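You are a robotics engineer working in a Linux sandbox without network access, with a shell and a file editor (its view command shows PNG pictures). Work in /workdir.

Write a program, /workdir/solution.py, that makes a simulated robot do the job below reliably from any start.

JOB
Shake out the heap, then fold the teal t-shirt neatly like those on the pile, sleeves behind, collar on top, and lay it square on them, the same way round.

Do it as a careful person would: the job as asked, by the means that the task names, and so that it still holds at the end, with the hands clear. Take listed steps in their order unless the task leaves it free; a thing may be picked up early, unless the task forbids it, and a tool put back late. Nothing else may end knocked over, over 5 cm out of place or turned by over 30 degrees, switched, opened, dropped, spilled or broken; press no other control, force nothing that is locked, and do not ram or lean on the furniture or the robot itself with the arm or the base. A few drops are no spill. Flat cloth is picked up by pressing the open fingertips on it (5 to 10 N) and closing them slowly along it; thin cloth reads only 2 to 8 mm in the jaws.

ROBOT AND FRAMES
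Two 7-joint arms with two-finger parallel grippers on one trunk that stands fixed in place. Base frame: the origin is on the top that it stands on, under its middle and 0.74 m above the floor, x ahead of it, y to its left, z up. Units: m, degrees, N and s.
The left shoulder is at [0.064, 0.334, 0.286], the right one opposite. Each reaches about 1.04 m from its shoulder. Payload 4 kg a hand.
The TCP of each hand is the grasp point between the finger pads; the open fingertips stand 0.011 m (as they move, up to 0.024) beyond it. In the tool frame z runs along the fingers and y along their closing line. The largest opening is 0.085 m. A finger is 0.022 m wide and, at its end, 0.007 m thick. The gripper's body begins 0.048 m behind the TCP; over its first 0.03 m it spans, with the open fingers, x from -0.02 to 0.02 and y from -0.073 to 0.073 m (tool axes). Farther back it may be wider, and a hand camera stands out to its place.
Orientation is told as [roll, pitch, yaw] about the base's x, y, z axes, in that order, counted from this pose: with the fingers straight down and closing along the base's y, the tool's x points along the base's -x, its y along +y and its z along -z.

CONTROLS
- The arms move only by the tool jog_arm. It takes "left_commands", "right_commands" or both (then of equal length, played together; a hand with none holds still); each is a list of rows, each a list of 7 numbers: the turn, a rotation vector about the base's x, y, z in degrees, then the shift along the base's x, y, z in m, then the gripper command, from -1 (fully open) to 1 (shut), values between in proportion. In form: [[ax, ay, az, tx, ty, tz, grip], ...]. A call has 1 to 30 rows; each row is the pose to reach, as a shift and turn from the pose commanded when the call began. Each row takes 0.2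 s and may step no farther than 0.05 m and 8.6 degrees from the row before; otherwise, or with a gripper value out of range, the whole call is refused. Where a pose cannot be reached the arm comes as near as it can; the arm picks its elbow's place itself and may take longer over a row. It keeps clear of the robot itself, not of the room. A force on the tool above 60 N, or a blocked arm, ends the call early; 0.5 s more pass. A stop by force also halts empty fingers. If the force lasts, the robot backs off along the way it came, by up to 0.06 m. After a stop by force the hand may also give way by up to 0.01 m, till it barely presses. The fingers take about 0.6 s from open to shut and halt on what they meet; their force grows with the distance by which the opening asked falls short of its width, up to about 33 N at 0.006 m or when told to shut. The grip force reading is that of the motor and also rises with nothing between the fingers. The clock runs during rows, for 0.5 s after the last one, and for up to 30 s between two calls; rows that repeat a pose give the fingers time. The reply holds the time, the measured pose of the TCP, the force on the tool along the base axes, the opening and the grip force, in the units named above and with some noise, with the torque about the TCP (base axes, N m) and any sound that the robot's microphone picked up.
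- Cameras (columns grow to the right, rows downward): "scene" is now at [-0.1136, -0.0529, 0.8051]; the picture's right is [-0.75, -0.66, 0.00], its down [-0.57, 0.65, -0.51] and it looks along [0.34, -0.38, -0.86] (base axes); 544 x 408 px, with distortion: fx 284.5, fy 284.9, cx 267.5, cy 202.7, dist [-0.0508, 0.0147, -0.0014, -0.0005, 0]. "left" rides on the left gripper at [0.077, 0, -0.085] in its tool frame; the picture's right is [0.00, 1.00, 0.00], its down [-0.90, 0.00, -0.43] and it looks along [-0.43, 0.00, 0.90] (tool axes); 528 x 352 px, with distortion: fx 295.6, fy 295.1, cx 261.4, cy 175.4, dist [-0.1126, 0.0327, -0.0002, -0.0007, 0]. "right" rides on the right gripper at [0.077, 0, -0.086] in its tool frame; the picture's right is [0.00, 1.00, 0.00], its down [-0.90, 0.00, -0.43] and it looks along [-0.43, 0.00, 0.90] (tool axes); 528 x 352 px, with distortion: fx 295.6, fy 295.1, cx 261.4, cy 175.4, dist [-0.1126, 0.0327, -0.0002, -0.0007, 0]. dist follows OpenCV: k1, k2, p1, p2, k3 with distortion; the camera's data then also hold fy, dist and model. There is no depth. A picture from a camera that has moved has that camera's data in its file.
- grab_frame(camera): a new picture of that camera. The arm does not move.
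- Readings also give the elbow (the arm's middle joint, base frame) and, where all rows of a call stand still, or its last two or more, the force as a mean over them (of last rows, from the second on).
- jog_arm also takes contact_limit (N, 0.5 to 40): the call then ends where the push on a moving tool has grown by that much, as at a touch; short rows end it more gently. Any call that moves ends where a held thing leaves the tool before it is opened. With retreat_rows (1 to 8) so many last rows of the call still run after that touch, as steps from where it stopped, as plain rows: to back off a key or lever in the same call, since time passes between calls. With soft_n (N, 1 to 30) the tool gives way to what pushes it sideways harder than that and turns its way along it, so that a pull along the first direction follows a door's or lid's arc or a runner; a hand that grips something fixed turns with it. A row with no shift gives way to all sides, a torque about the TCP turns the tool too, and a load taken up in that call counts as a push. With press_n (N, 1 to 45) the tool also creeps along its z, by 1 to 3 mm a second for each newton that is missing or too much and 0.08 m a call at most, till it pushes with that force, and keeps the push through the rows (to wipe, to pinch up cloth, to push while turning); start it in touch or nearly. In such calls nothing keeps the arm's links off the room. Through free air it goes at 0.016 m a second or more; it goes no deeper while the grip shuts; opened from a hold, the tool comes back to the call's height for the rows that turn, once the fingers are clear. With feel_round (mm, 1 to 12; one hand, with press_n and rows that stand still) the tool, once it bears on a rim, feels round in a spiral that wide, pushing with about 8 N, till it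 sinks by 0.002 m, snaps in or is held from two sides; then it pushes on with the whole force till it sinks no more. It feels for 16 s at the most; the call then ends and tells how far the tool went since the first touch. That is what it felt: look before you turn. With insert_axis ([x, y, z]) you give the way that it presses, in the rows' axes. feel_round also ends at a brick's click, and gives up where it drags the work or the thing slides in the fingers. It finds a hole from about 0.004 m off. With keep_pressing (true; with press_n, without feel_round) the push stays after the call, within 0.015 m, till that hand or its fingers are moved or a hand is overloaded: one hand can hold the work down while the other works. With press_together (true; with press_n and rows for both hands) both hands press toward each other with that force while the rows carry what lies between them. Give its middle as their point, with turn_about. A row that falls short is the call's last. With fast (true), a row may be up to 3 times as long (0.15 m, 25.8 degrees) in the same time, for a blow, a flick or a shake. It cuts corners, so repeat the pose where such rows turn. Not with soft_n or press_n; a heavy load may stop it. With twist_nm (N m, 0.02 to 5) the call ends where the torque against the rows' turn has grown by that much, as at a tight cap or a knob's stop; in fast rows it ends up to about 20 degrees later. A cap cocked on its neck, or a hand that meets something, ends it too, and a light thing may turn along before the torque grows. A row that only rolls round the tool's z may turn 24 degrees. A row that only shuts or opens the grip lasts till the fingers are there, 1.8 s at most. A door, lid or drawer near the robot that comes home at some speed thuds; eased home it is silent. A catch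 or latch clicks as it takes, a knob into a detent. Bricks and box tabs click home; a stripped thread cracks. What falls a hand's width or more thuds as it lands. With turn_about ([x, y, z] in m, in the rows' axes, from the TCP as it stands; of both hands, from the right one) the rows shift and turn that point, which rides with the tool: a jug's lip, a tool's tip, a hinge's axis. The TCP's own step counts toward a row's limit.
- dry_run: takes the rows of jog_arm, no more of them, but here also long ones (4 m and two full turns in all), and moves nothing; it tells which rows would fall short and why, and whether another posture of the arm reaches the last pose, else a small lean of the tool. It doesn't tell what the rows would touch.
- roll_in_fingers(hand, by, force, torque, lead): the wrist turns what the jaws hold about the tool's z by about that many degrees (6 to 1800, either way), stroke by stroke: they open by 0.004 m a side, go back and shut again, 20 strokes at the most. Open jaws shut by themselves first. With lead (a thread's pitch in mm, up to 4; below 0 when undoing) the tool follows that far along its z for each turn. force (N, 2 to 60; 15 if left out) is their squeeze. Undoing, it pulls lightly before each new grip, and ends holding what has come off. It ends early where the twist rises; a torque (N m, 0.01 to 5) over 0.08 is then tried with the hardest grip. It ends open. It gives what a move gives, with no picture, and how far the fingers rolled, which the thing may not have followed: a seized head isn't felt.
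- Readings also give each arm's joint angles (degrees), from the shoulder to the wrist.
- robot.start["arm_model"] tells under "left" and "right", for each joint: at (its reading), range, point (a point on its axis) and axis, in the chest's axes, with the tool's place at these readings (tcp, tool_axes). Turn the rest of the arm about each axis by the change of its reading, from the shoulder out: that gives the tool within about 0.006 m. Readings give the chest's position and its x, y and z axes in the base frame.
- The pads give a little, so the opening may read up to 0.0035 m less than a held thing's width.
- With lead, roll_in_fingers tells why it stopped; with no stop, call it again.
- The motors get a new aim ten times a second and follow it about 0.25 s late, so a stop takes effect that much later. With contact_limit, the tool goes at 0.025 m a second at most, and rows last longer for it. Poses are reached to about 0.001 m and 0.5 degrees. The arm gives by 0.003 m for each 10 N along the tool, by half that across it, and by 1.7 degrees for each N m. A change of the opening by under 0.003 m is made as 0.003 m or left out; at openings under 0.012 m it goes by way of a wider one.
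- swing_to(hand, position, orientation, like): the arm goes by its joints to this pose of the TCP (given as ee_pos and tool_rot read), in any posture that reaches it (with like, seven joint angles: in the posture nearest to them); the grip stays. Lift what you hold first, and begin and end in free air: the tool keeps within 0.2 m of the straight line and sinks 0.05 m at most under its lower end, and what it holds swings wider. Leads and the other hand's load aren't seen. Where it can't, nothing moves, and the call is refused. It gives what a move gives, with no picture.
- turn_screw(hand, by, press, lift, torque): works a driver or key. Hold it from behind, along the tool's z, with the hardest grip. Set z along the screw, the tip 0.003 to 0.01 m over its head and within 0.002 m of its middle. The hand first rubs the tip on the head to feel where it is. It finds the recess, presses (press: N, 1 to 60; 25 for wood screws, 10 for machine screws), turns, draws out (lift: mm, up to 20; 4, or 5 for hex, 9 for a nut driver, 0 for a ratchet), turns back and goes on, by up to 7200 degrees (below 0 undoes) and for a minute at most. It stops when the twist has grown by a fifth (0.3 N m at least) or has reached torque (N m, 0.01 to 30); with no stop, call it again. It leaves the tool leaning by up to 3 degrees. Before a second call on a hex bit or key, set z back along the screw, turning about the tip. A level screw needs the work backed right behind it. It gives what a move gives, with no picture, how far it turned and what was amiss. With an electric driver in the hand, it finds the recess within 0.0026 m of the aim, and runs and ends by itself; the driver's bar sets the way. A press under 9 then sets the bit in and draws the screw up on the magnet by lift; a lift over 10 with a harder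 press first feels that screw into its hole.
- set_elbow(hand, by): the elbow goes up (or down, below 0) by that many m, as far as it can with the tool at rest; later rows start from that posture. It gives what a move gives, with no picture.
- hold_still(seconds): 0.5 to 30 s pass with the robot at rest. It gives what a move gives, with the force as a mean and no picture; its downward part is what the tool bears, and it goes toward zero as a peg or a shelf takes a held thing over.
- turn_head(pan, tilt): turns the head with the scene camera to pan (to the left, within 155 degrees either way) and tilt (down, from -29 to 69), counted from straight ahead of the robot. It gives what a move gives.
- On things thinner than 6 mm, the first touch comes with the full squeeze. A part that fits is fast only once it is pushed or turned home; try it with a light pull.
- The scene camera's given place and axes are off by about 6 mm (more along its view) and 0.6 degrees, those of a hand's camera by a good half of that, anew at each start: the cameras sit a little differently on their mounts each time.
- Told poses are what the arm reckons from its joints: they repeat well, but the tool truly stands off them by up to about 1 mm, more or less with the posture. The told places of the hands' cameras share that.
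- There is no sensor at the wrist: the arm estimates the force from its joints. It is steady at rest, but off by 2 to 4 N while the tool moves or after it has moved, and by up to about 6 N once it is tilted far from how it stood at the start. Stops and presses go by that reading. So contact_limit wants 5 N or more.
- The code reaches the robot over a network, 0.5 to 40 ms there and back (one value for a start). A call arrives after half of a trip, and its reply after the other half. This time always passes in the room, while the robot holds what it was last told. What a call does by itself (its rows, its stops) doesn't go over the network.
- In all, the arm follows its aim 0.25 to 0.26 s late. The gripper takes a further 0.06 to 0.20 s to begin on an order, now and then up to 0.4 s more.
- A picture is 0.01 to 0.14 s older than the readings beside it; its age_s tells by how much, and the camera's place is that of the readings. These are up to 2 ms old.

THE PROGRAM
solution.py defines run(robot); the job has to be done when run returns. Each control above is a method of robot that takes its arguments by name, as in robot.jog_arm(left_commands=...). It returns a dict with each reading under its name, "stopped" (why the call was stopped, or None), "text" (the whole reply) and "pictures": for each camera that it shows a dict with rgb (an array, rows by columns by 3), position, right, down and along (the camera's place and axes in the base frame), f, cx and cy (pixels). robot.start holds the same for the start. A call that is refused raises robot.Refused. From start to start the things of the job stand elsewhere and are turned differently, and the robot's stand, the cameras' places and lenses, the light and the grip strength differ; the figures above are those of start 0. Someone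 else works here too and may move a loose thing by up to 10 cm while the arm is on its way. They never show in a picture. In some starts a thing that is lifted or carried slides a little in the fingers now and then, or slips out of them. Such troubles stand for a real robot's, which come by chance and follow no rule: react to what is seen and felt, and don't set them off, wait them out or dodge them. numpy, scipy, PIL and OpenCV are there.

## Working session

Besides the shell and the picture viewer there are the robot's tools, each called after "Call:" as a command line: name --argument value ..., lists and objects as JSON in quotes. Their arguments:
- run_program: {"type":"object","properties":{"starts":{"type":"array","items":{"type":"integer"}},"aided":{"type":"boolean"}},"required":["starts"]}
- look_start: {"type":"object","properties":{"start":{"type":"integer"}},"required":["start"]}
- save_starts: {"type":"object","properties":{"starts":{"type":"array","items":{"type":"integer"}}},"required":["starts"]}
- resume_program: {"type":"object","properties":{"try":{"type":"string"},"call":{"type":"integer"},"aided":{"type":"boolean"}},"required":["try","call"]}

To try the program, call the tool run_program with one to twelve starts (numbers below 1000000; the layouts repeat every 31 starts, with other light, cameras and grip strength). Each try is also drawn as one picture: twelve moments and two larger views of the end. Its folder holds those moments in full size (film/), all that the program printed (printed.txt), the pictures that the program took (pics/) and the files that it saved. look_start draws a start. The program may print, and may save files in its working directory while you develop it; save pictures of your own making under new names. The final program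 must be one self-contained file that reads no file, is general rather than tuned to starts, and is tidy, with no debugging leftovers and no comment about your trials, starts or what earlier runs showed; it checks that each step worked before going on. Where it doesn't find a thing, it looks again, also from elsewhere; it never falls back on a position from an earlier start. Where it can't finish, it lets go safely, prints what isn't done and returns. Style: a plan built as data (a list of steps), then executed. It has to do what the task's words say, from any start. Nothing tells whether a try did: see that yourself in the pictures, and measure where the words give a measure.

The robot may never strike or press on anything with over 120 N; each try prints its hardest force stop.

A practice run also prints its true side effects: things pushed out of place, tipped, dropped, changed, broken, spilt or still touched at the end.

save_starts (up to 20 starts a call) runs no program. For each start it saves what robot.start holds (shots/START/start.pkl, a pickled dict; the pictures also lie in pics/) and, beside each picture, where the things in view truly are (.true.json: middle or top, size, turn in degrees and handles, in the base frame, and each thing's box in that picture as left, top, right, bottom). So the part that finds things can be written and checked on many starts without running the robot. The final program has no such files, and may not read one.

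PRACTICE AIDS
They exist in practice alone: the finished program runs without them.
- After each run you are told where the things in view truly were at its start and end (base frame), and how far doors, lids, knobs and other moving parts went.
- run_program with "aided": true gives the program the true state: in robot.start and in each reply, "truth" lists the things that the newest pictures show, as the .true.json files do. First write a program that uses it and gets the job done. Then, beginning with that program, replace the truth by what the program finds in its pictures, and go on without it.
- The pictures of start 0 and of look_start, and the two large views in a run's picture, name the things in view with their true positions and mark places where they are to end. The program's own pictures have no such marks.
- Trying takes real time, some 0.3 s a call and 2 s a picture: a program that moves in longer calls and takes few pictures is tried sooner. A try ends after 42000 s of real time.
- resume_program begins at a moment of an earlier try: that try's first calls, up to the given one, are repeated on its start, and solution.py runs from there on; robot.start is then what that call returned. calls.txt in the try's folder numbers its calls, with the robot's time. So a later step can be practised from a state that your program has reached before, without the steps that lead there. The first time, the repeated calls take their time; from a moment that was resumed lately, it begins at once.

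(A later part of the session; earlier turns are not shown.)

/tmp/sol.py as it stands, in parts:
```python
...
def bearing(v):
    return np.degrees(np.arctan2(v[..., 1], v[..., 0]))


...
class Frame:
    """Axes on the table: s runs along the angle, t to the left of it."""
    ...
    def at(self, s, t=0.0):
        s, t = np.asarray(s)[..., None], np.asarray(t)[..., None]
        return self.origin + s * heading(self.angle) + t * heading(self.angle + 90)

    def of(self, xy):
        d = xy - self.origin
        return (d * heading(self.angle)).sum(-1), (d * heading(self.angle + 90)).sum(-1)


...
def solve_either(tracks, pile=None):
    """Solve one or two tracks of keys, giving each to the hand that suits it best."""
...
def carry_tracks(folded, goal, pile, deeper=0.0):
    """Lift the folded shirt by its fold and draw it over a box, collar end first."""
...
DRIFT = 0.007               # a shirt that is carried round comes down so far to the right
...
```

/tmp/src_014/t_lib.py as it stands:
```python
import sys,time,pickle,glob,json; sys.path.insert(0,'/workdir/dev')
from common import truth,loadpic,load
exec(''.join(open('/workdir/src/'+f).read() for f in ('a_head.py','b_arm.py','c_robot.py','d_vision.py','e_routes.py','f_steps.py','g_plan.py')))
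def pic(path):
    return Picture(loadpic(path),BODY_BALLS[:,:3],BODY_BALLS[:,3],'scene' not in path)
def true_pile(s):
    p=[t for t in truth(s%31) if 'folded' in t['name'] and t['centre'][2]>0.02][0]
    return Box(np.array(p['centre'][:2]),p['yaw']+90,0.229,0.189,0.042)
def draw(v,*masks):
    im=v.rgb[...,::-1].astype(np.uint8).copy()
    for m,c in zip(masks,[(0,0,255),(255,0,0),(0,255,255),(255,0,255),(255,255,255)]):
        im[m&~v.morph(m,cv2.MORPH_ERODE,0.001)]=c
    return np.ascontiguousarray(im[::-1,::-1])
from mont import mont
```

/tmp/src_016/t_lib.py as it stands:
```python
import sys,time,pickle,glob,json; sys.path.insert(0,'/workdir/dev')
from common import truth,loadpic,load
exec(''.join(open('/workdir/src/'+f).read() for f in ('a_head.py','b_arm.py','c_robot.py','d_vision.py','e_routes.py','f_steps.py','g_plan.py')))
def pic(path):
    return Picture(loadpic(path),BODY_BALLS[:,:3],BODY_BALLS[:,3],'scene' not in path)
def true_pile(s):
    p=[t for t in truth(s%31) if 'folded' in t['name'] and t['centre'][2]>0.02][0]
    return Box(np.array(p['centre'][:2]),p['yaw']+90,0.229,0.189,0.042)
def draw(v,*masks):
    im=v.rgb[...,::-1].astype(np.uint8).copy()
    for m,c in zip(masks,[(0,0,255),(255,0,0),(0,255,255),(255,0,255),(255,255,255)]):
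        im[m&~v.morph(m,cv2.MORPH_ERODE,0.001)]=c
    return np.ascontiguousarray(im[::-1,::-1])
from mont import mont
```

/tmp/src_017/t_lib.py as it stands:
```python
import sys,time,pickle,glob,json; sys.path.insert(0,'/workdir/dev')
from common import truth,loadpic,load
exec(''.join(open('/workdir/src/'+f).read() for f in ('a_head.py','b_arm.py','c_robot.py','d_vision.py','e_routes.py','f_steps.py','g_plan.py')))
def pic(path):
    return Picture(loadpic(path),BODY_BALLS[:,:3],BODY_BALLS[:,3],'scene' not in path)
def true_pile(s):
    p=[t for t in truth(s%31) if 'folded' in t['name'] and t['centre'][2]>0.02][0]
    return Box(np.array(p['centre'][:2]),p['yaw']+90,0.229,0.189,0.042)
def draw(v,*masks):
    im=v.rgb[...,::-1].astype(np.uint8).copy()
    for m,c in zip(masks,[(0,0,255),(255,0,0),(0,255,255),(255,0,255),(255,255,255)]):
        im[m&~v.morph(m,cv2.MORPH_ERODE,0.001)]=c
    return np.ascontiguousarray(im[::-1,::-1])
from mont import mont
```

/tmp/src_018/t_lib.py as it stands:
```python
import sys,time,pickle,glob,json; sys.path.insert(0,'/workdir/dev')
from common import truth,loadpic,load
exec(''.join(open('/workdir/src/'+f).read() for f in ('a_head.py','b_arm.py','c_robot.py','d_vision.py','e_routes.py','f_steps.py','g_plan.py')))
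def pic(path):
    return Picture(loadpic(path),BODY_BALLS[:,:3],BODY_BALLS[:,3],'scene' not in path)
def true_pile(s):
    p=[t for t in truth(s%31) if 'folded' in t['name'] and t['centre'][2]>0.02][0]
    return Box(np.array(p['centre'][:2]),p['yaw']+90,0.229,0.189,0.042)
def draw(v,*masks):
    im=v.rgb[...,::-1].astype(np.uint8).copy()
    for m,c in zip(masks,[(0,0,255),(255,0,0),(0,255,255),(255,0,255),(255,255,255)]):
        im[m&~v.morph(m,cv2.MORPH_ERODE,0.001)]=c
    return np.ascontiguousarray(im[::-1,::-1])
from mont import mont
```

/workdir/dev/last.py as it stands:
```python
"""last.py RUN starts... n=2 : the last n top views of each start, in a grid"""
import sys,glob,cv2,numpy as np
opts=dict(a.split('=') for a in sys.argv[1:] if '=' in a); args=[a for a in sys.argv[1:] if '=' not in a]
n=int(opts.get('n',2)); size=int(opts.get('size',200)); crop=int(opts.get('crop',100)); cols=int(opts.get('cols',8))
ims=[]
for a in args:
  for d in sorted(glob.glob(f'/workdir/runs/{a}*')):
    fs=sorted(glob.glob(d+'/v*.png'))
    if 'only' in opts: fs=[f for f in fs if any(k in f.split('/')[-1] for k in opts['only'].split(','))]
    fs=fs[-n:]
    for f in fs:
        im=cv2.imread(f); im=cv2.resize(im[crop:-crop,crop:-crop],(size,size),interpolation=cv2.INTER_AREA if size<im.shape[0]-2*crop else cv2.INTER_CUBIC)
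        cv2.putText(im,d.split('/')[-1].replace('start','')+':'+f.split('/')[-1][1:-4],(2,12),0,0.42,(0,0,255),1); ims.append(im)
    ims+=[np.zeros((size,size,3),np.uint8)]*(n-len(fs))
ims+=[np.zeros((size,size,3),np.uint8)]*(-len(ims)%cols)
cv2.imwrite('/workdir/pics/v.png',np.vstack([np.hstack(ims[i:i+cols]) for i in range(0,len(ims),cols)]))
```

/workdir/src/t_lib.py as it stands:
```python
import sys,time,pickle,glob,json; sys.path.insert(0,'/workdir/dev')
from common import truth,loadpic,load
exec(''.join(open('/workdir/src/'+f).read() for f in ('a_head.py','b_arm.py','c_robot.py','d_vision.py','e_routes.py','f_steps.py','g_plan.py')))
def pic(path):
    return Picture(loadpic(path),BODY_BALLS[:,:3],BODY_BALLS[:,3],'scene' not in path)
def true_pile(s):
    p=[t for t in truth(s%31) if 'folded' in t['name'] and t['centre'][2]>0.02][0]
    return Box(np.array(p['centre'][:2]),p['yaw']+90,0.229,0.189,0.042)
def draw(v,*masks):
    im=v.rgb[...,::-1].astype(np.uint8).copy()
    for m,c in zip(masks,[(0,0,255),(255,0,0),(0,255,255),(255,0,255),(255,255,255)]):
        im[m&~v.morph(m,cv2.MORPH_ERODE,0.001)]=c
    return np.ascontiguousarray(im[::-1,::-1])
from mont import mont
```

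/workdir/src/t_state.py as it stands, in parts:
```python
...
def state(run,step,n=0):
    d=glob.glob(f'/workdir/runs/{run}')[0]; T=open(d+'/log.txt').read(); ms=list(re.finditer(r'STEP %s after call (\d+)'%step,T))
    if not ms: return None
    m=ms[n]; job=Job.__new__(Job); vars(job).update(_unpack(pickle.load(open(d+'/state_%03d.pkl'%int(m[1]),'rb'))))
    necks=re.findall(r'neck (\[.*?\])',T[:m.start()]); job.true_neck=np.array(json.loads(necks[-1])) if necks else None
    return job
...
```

```bash
cd /workdir; for s in 534 539 540 544 550 551 535 552 554 536 537 547; do grep -h "variant\|TROUBLE\|RESULT\|CAP\|trace" runs/033_start$s/log.txt | grep -v forced | cut -c14-170; done; cd src; PYTHONPATH=.:../dev:$PYTHONPATH python3 ../dev/flare.py '033_*'; cd ../dev;  python3 last.py $(for s in 534 539 540 544 550 551 535 552 554 536 537 547; do echo 033_start$s; done) n=3 only=size,check size=250 crop=105 cols=6
```

```text
variant 7 0.06
   trace pinched z 0.033 hem(144 22 -28) hem(138 -42 -26) slv(77 8 -20) slv(122 -65 -18) neck(196 10 -31)
   trace lifted z 0.327 hem(10 24 -175) hem(10 -56 -184) slv(3 -15 -156) slv(23 -53 -154) neck(27 11 -223)
   trace wait z 0.327 hem(6 22 -175) hem(6 -57 -184) slv(-1 -16 -157) slv(17 -54 -154) neck(21 10 -223)
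   trace wait z 0.327 hem(5 23 -175) hem(6 -57 -184) slv(-2 -16 -157) slv(17 -54 -154) neck(21 10 -223)
   trace over z 0.318 hem(29 54 -177) hem(14 -59 -185) slv(6 -19 -162) slv(21 -25 -171) neck(48 17 -218)
   trace down z 0.086 hem(154 52 -39) hem(160 -44 -40) slv(135 -10 -33) slv(151 -21 -35) neck(204 16 -43)
   RESULT (0.019, 0.002, -0.0, 0.0, 0.137)
   RESULT (0.021, -0.01, -0.01, -2.0, 0.119)
variant 12 0.06
   trace pinched z 0.034 hem(139 11 -29) hem(134 -38 -25) slv(114 41 -25) slv(99 -46 -12) neck(192 -5 -32)
   trace lifted z 0.326 hem(7 3 -172) hem(3 -36 -180) slv(7 28 -171) slv(21 -47 -135) neck(41 9 -221)
   trace over z 0.317 hem(23 31 -176) hem(2 -38 -184) slv(23 24 -184) slv(23 -23 -152) neck(65 29 -211)
   trace down z 0.084 hem(141 25 -36) hem(138 -42 -32) slv(148 17 -41) slv(133 -29 -23) neck(201 12 -41)
   RESULT (0.013, 0.007, 0.007, 0.0, 0.127)
   RESULT (0.032, -0.014, -0.002, -2.0, 0.11)
variant 13 0.045
   trace pinched z 0.035 hem(156 15 -24) hem(144 -37 -20) slv(102 31 -26) slv(98 -26 -15) neck(163 -1 -7)
   trace lifted z 0.308 hem(8 18 -201) hem(14 -53 -201) slv(-7 -9 -176) slv(23 -26 -157) neck(57 -13 -221)
   trace wait z 0.309 hem(6 16 -202) hem(13 -55 -201) slv(-8 -11 -176) slv(22 -26 -158) neck(54 -14 -222)
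   trace wait z 0.309 hem(6 16 -202) hem(12 -54 -201) slv(-10 -11 -176) slv(22 -26 -158) neck(54 -14 -222)
   trace over z 0.299 hem(22 72 -188) hem(-1 -22 -209) slv(-10 17 -185) slv(18 30 -164) neck(65 34 -210)
   trace down z 0.084 hem(163 44 -39) hem(158 -55 -36) slv(147 -13 -37) slv(146 11 -29) neck(204 -9 -46)
   RESULT (0.04, -0.004, 0.0, 1.0, 0.212)
   RESULT (0.032, -0.018, -0.014, -3.0, 0.207)
variant 17 0.045
   trace pinched z 0.036 hem(143 14 -29) hem(147 -26 -26) slv(90 -1 -26) slv(82 17 -13) neck(191 -27 -34)
   trace lifted z 0.324 hem(-15 18 -198) hem(2 -6 -194) slv(-9 3 -137) slv(13 25 -119) neck(35 -23 -226)
   trace over z 0.315 hem(7 34 -194) hem(-4 -23 -198) slv(-6 7 -144) slv(14 33 -131) neck(34 5 -225)
   trace down z 0.087 hem(142 15 -36) hem(148 -38 -41) slv(115 -3 -37) slv(111 28 -27) neck(203 -26 -47)
   RESULT (0.012, -0.006, -0.018, -6.0, 0.156)
   RESULT (0.02, -0.028, -0.023, -9.0, 0.244)
variant 23 0.045
   trace pinched z 0.035 hem(138 -5 -32) hem(134 -27 -32) slv(79 -26 -22) slv(94 -59 -16) neck(180 -1 -33)
   trace lifted z 0.307 hem(17 4 -187) hem(6 -10 -187) slv(8 -20 -122) slv(23 -52 -131) neck(37 17 -211)
   trace over z 0.299 hem(13 1 -187) hem(-7 -24 -189) slv(-3 -26 -126) slv(13 -47 -140) neck(31 28 -208)
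   trace down z 0.083 hem(152 -16 -28) hem(143 -36 -30) slv(93 -34 -29) slv(114 -57 -17) neck(186 1 -40)
   RESULT (0.005, -0.01, 0.0, 0.0, 0.132)
   RESULT (0.017, -0.033, -0.006, -1.0, 0.256)
variant 24 0.045
   trace pinched z 0.035 hem(149 23 -30) hem(129 -20 -28) slv(95 9 -30) slv(94 -60 -10) neck(188 3 -33)
   trace lifted z 0.319 hem(-2 39 -202) hem(4 -2 -179) slv(-6 15 -144) slv(32 -48 -133) neck(27 18 -216)
   trace over z 0.309 hem(7 41 -201) hem(-3 -17 -185) slv(-9 13 -164) slv(24 -38 -144) neck(25 30 -212)
   trace down z 0.085 hem(173 17 -40) hem(149 -37 -34) slv(136 -7 -39) slv(115 -55 -21) neck(192 6 -41)
   RESULT (0.014, -0.012, 0.004, 1.0, 0.133)
   RESULT (0.029, -0.022, 0.004, 0.0, 0.209)
variant 8 0.045
   trace pinched z 0.034 hem(142 -6 -30) hem(132 -70 -21) slv(82 2 -21) slv(107 -64 -8) neck(190 -1 -32)
   trace lifted z 0.325 hem(8 -11 -189) hem(7 -46 -175) slv(12 5 -121) slv(26 -56 -146) neck(42 9 -218)
   trace over z 0.314 hem(9 -9 -190) hem(-3 -58 -172) slv(16 -5 -126) slv(22 -48 -152) neck(51 10 -211)
   trace down z 0.084 hem(150 -17 -41) hem(120 -58 -38) slv(101 -10 -23) slv(129 -53 -24) neck(196 -2 -41)
   RESULT (0.022, -0.006, -0.004, -2.0, 0.114)
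   RESULT (0.03, -0.03, -0.016, -5.0, 0.202)
variant 25 0.032
   trace pinched z 0.036 hem(144 13 -32) hem(133 -36 -29) slv(74 -48 -27) slv(106 -50 -13) neck(192 -13 -34)
   trace lifted z 0.331 hem(12 41 -193) hem(-2 -2 -176) slv(3 -27 -121) slv(37 -19 -155) neck(36 21 -223)
   trace wait z 0.331 hem(6 42 -193) hem(-8 -1 -176) slv(-0 -26 -121) slv(33 -18 -156) neck(27 21 -224)
   trace wait z 0.331 hem(5 43 -193) hem(-8 -1 -176) slv(-0 -26 -121) slv(32 -18 -156) neck(26 22 -224)
   trace over z 0.320 hem(32 41 -192) hem(-11 -32 -175) slv(-18 -46 -119) slv(16 -14 -166) neck(49 10 -217)
   trace down z 0.085 hem(165 25 -41) hem(131 -39 -37) slv(90 -53 -34) slv(140 -26 -34) neck(197 -4 -42)
   RESULT (0.016, -0.016, -0.002, 0.0, 0.125)
   RESULT (0.028, -0.043, -0.021, -12.0, 0.26)
variant 27 0.032
   trace pinched z 0.036 hem(159 4 -33) hem(141 -42 -28) slv(74 28 -23) slv(101 -65 -15) neck(192 -5 -34)
   trace lifted z 0.326 hem(15 36 -199) hem(4 -2 -200) slv(9 33 -138) slv(15 -36 -152) neck(41 27 -222)
   trace over z 0.316 hem(30 44 -199) hem(-6 -18 -201) slv(15 15 -151) slv(14 -14 -159) neck(53 29 -213)
   trace down z 0.085 hem(166 40 -33) hem(156 -36 -34) slv(114 -2 -35) slv(133 -27 -27) neck(194 3 -42)
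   RESULT (0.018, -0.026, 0.002, 0.0, 0.198)
   RESULT (0.026, -0.04, -0.008, 1.0, 0.276)
variant 9 0.032
TROUBLE the shirt lies face up -> spread l w0.0852 g0 z0.456 F[1.3, -0.9, 0.7] r w0.0300 g0 z0.269 F[1.7, 1.4, 1.3]
TROUBLE the right hand caught no cloth -> None l w0.0048 g17 z0.027 F[-1.8, -0.6, 7.7] r w0.0000 g21 z0.029 F[0.2, -0.8, 6.8]
   trace pinched z 0.036 hem(-144 -26 -32) hem(-135 30 -25) slv(-94 23 -20) slv(-74 -28 -18) neck(-179 16 -28)
   trace lifted z 0.318 hem(11 -33 -195) hem(4 25 -187) slv(10 9 -152) slv(-2 -36 -118) neck(-43 -3 -230)
   trace over z 0.306 hem(12 -11 -194) hem(-13 39 -179) slv(-6 15 -153) slv(-5 -23 -118) neck(-51 25 -218)
   trace down z 0.082 hem(-156 -24 -34) hem(-144 28 -30) slv(-136 1 -33) slv(-89 -27 -25) neck(-203 -6 -44)
   RESULT (0.014, 0.014, 0.016, 3.0, 0.161)
   RESULT (0.036, -0.01, -0.012, -7.0, 0.133)
variant 10 0.032
   trace pinched z 0.035 hem(144 17 -33) hem(134 -29 -25) slv(78 -34 -25) slv(97 -53 -10) neck(188 -12 -33)
   trace lifted z 0.320 hem(19 38 -196) hem(7 4 -188) slv(2 -10 -126) slv(27 -33 -139) neck(45 21 -221)
   trace over z 0.310 hem(28 37 -197) hem(-8 -25 -187) slv(-16 -26 -125) slv(15 -33 -161) neck(42 16 -217)
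   trace down z 0.086 hem(165 19 -27) hem(140 -43 -32) slv(92 -38 -36) slv(136 -36 -19) neck(192 -3 -43)
   RESULT (0.012, -0.014, 0.006, 4.0, 0.138)
   RESULT (0.024, -0.04, 0.002, 1.0, 0.297)
variant 20 0.032
   trace pinched z 0.035 hem(141 18 -29) hem(135 -26 -23) slv(87 -2 -30) slv(92 -56 -13) neck(183 5 -33)
   trace lifted z 0.323 hem(2 2 -181) hem(1 -14 -174) slv(-19 -11 -137) slv(38 -53 -117) neck(24 -4 -214)
   trace over z 0.313 hem(20 27 -175) hem(7 -5 -177) slv(-11 12 -140) slv(27 -37 -131) neck(45 41 -204)
   trace down z 0.086 hem(140 5 -34) hem(131 -33 -26) slv(105 -11 -40) slv(107 -50 -18) neck(188 10 -43)
   RESULT (0.023, -0.02, 0.008, 4.0, 0.129)
   RESULT (0.025, -0.05, 0.002, 0.0, 0.267)
F 033_534 L 7   -78/87   -83/82   -87/82   -87/84   -86/88   -85/89 | sh -110/100 fold -100/81 end -118/114 print 2 -0 0 0.233 0.186
F 033_535 L 8   -80/80   -83/85   -87/87   -88/86   -89/88   -89/91 | sh -116/88 fold -108/80 end -124/106 print -6 -4 -2 0.231 0.19
K 033_536 L 9   -83/87   -88/88   -89/87   -90/88   -92/89   -89/95 | sh -96/102 fold -86/93 end -104/124 print 14 16 3 0.225 0.192
F 033_537 L10   -74/83   -75/73   -80/77   -80/76   -81/81   -83/87 | sh -88/102 fold -84/83 end -116/101 print -14 6 4 0.226 0.175
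F 033_539 L12   -77/76   -68/73   -75/71   -76/74   -79/79   -80/83 | sh -106/100 fold -84/84 end -118/116 print 7 7 0 0.232 0.166
F 033_540 L13   -81/85   -85/85   -86/85   -84/86   -84/84   -85/87 | sh -98/132 fold -86/92 end -110/112 print -4 0 1 0.214 0.178
F 033_544 L17   -80/76   -80/80   -79/82   -79/82   -80/82   -84/78 | sh -104/100 fold -83/83 end -120/105 print -6 -18 -6 0.229 0.179
F 033_547 L20   -76/80   -79/79   -81/79   -82/80   -80/84   -83/83 | sh -88/104 fold -82/92 end -132/103 print -20 8 4 0.228 0.172
F 033_550 L23   -79/76   -74/76   -78/78   -78/76   -82/78   -80/84 | sh -94/88 fold -84/77 end -114/102 print -10 0 0 0.215 0.165
F 033_551 L24   -79/86   -83/82   -83/80   -84/82   -83/83   -82/87 | sh -106/100 fold -88/86 end -116/102 print -12 4 1 0.225 0.179
F 033_552 L25   -76/80   -80/79   -82/79   -81/79   -83/83   -82/85 | sh -102/102 fold -92/86 end -126/102 print -16 -2 0 0.237 0.178
F 033_554 L27   -77/83   -82/79   -83/80   -83/81   -83/85   -83/85 | sh -107/110 fold -96/88 end -124/103 print -26 2 0 0.233 0.176
```

View /workdir/pics/v.png

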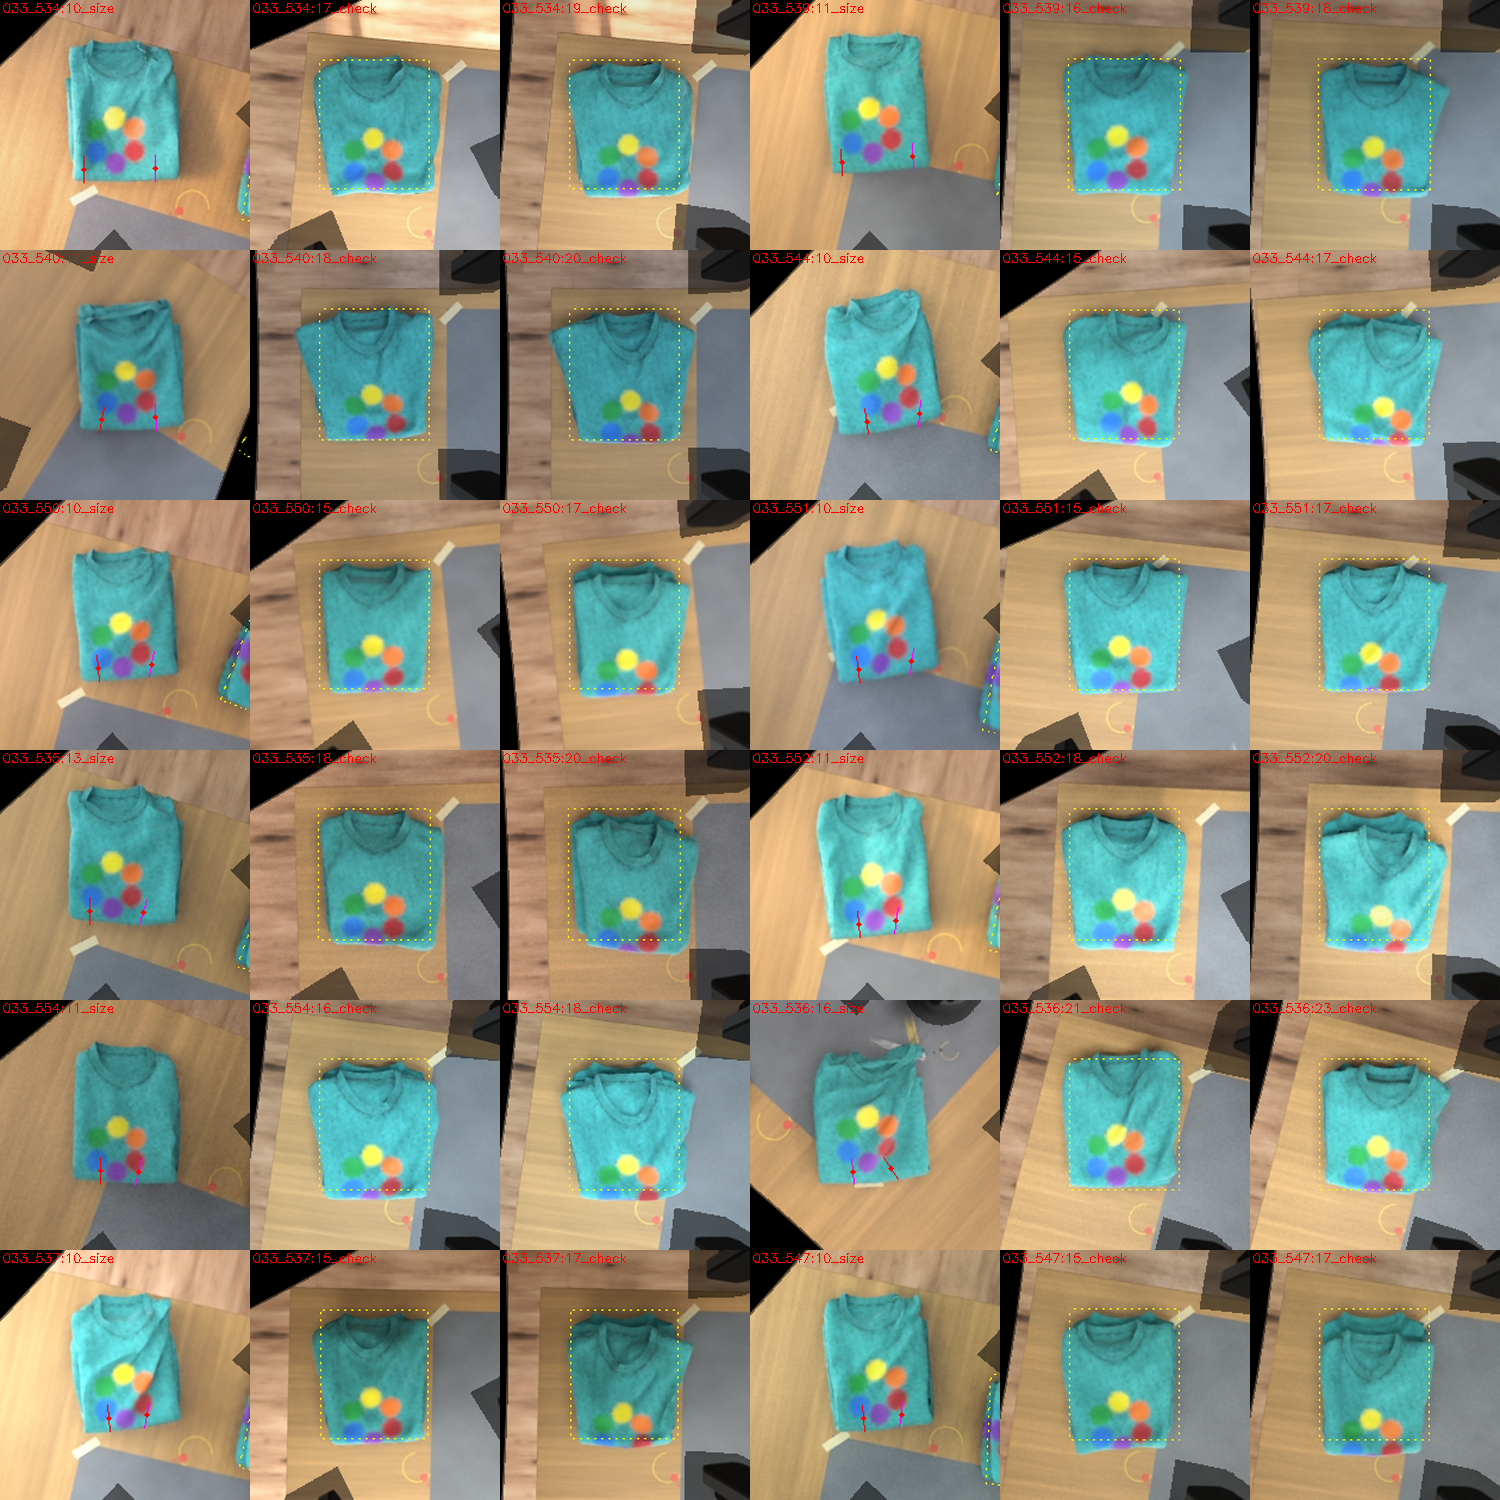

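```bash
cd /workdir; cd src; cat > /tmp/q.py <<'E'
from t_state import *
import t_lib
for s,o in ((534,.06),(539,.06),(540,.045),(544,.045),(550,.045),(551,.045),(535,.045),(552,.032),(554,.032),(537,.032),(547,.032)):
    j=state('033_start%d'%s,'stack'); t_lib.CARRY_OUT=o
    r=solve_either(carry_tracks(j.folded,replace(j.pile,origin=j.pile.at(0.0,DRIFT)),j.pile),j.pile)
    L,R=r.poses['left'],r.poses['right']; print(s,'cost %.0f'%r.cost)
    for n,P,sg in (('L',L,1),('R',R,-1)):
        out=[]
        for i in range(1,len(P)-3):
            f=Frame(np.zeros(2),bearing(L[i,:2]-R[i,:2])-90); a,b=f.of(P[i,4:]); out.append('%3.0f/%3.0f/%3.0f'%(a,sg*b,(P[i,3]-f.angle)%180-90))
        print('  ',n,' | '.join(out))
E
PYTHONPATH=.:../dev:$PYTHONPATH python3 /tmp/q.py; cd ../dev; python3 - <<'E'
import cv2,glob,numpy as np
ims=[]
for s in (534,539,540,554):
    for t in ('lifted','over'):
        im=cv2.imread(glob.glob(f'/workdir/runs/033_start{s}/s*_{t}.png')[0]); ims.append(im)
cv2.imwrite('/workdir/pics/v.png',cv2.resize(np.vstack([np.hstack(ims[i:i+2]) for i in range(0,8,2)]),None,fx=1.1,fy=1.1))
E
```

```text
534 cost 15
   L   0/ 12/ -0 |  -0/ 11/  0 |  -0/ 22/  0 | -16/ 16/  0 | -22/  0/  0 | -45/  8/ -7 | -45/  7/ -5 | -31/  4/  0 | -23/  2/  2 | -15/ -1/  3
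   R  -0/ 24/ -0 |   0/ 22/  0 |   0/ 22/  0 |  -0/ 22/  0 |  16/ 16/  0 |  -7/ 19/ -7 | -17/ 19/ -5 | -31/ 36/  0 | -31/ 41/  2 | -31/ 32/  3
539 cost 14
   L   0/ 12/ -0 |  -0/ 11/  0 |  -0/ 22/  0 | -16/ 16/ -0 | -35/ -0/  0 | -58/  4/ -9 | -45/  8/ -7 | -30/  6/ -3 | -23/  3/ -1 | -15/  0/ -0
   R  -0/ 24/ -0 |   0/ 22/  0 |   0/ 22/  0 |  -0/ 22/ -0 |  16/ 16/  0 | -11/ 26/ -9 | -10/ 27/ -7 | -16/ 30/ -3 | -16/ 32/ -1 | -15/ 35/ -0
540 cost 24
   L   5/ 17/-15 |   6/ 21/-15 |   6/ 21/-15 | -11/ 19/-15 | -21/  6/-15 | -34/ -9/-15 | -52/ -5/-27 | -52/ -5/-27 | -40/  2/-24 | -34/  4/-23 | -35/ 10/-23
   R  -0/ 24/  0 |   0/ 22/  0 | -30/ 17/  0 | -17/ 30/  0 |   0/ 35/  0 |  17/ 30/ -0 |  -7/ 35/-12 |  -7/ 35/-12 |  -5/ 35/ -9 |  -3/ 40/ -8 |  -2/ 30/ -8
544 cost 21
   L   0/ 12/ -0 |   0/ 11/ -0 |  -0/ 11/  0 |  -8/  8/  0 | -22/ -0/  0 | -58/ 10/-14 | -58/  7/-12 | -45/  9/ -8 | -36/ 14/ -7 | -26/  2/ -4
   R  -8/ 29/-15 |  -9/ 34/-15 |  -9/ 34/-15 |   9/ 34/-15 |  25/ 25/-15 |  -0/ 26/-29 |  -9/ 21/-27 | -14/ 28/-23 |  -7/ 28/-22 |  -8/ 33/-19
550 cost 19
   L   0/ 12/  0 |   0/ 11/  0 |   0/ 11/  0 |  -8/  8/  0 | -22/  0/ -0 | -44/ 12/-12 | -44/ 10/ -9 | -30/  7/ -5 | -25/ 12/ -5 | -26/  2/ -4
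   R  -8/ 29/-15 |  -9/ 34/-15 |  -9/ 34/-15 |   9/ 34/-15 |  25/ 25/-15 |   1/ 26/-27 |  -8/ 22/-24 | -12/ 29/-20 |  -6/ 29/-20 |  -8/ 33/-19
551 cost 20
   L   0/ 12/ -0 |  -0/ 11/  0 |   0/ 11/  0 |  -8/  8/  0 | -22/  0/ -0 | -44/ 12/-12 | -44/ 12/-12 | -34/ 24/ -7 | -29/ 28/ -4 | -29/ 18/ -5
   R  -8/ 29/-15 |  -9/ 34/-15 |  -9/ 34/-15 |   9/ 34/-15 |  25/ 25/-15 |   1/ 26/-27 |   1/ 26/-27 |  -7/ 22/-22 | -11/ 19/-19 |  -6/ 19/-20
535 cost 19
   L  -0/ 12/  0 |   0/ 11/ -0 |   0/ 11/ -0 |  -8/  8/  0 | -22/  0/  0 | -44/ 12/-12 | -44/ 10/ -9 | -30/  7/ -5 | -25/ 12/ -5 | -26/  2/ -4
   R  -8/ 29/-15 |  -9/ 34/-15 |  -9/ 34/-15 |   9/ 34/-15 |  25/ 25/-15 |   1/ 26/-27 |  -8/ 22/-24 | -12/ 29/-20 |  -6/ 29/-20 |  -8/ 33/-19
552 cost 24
   L   0/ 24/ -0 |  -0/ 22/  0 |  -0/ 11/  0 |  -8/  8/ -0 | -22/  0/ -0 | -43/ 15/-16 | -43/ 15/-16 | -34/ 25/ -8 | -21/ 20/ -5 | -22/  9/ -4
   R  -8/ 29/-15 |  -9/ 34/-15 | -13/ 48/-15 |  13/ 48/-15 |  25/ 25/-15 |  -1/ 26/-31 |  -1/ 26/-31 | -14/ 28/-23 |  -7/ 29/-20 |  -8/ 33/-19
554 cost 24
   L  -0/ 24/  0 |   0/ 22/ -0 |   0/ 11/ -0 |  -0/ 11/  0 | -16/ 16/ -0 | -35/  0/  0 | -44/ 12/-12 | -44/ 12/-12 | -30/  9/ -8 | -25/ 13/ -6 | -22/  9/ -4
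   R  -8/ 29/-15 |  -9/ 34/-15 | -13/ 48/-15 |  13/ 48/-15 |   9/ 34/-15 |   9/ 34/-15 | -12/ 37/-27 | -12/ 37/-27 |  -9/ 38/-23 |  -7/ 28/-21 |  -8/ 33/-19
537 cost 25
   L  -0/ 24/  0 |   0/ 22/ -0 |   0/ 11/ -0 |  -8/  8/ -0 | -22/  0/  0 | -43/ 15/-16 | -43/ 15/-16 | -34/ 25/ -8 | -21/ 20/ -5 | -22/  9/ -4
   R  -8/ 29/-15 |  -9/ 34/-15 | -13/ 48/-15 |  13/ 48/-15 |  25/ 25/-15 |  -1/ 26/-31 |  -1/ 26/-31 | -14/ 28/-23 |  -7/ 29/-20 |  -8/ 33/-19
547 cost 26
   L   0/ 30/ -0 |   0/ 35/ -0 |   0/ 50/ -0 | -25/ 43/  0 | -43/ 25/  0 | -44/ 31/-13 | -44/ 31/-13 | -33/ 26/-10 | -28/ 28/ -6 | -29/ 34/ -7
   R  -6/ 23/-15 |  -6/ 21/-15 |  -6/ 21/-15 |  -6/ 21/-15 |  11/ 19/-15 |  -9/ 21/-28 |  -9/ 21/-28 |  -8/ 22/-25 | -11/ 18/-21 |  -6/ 18/-22
```

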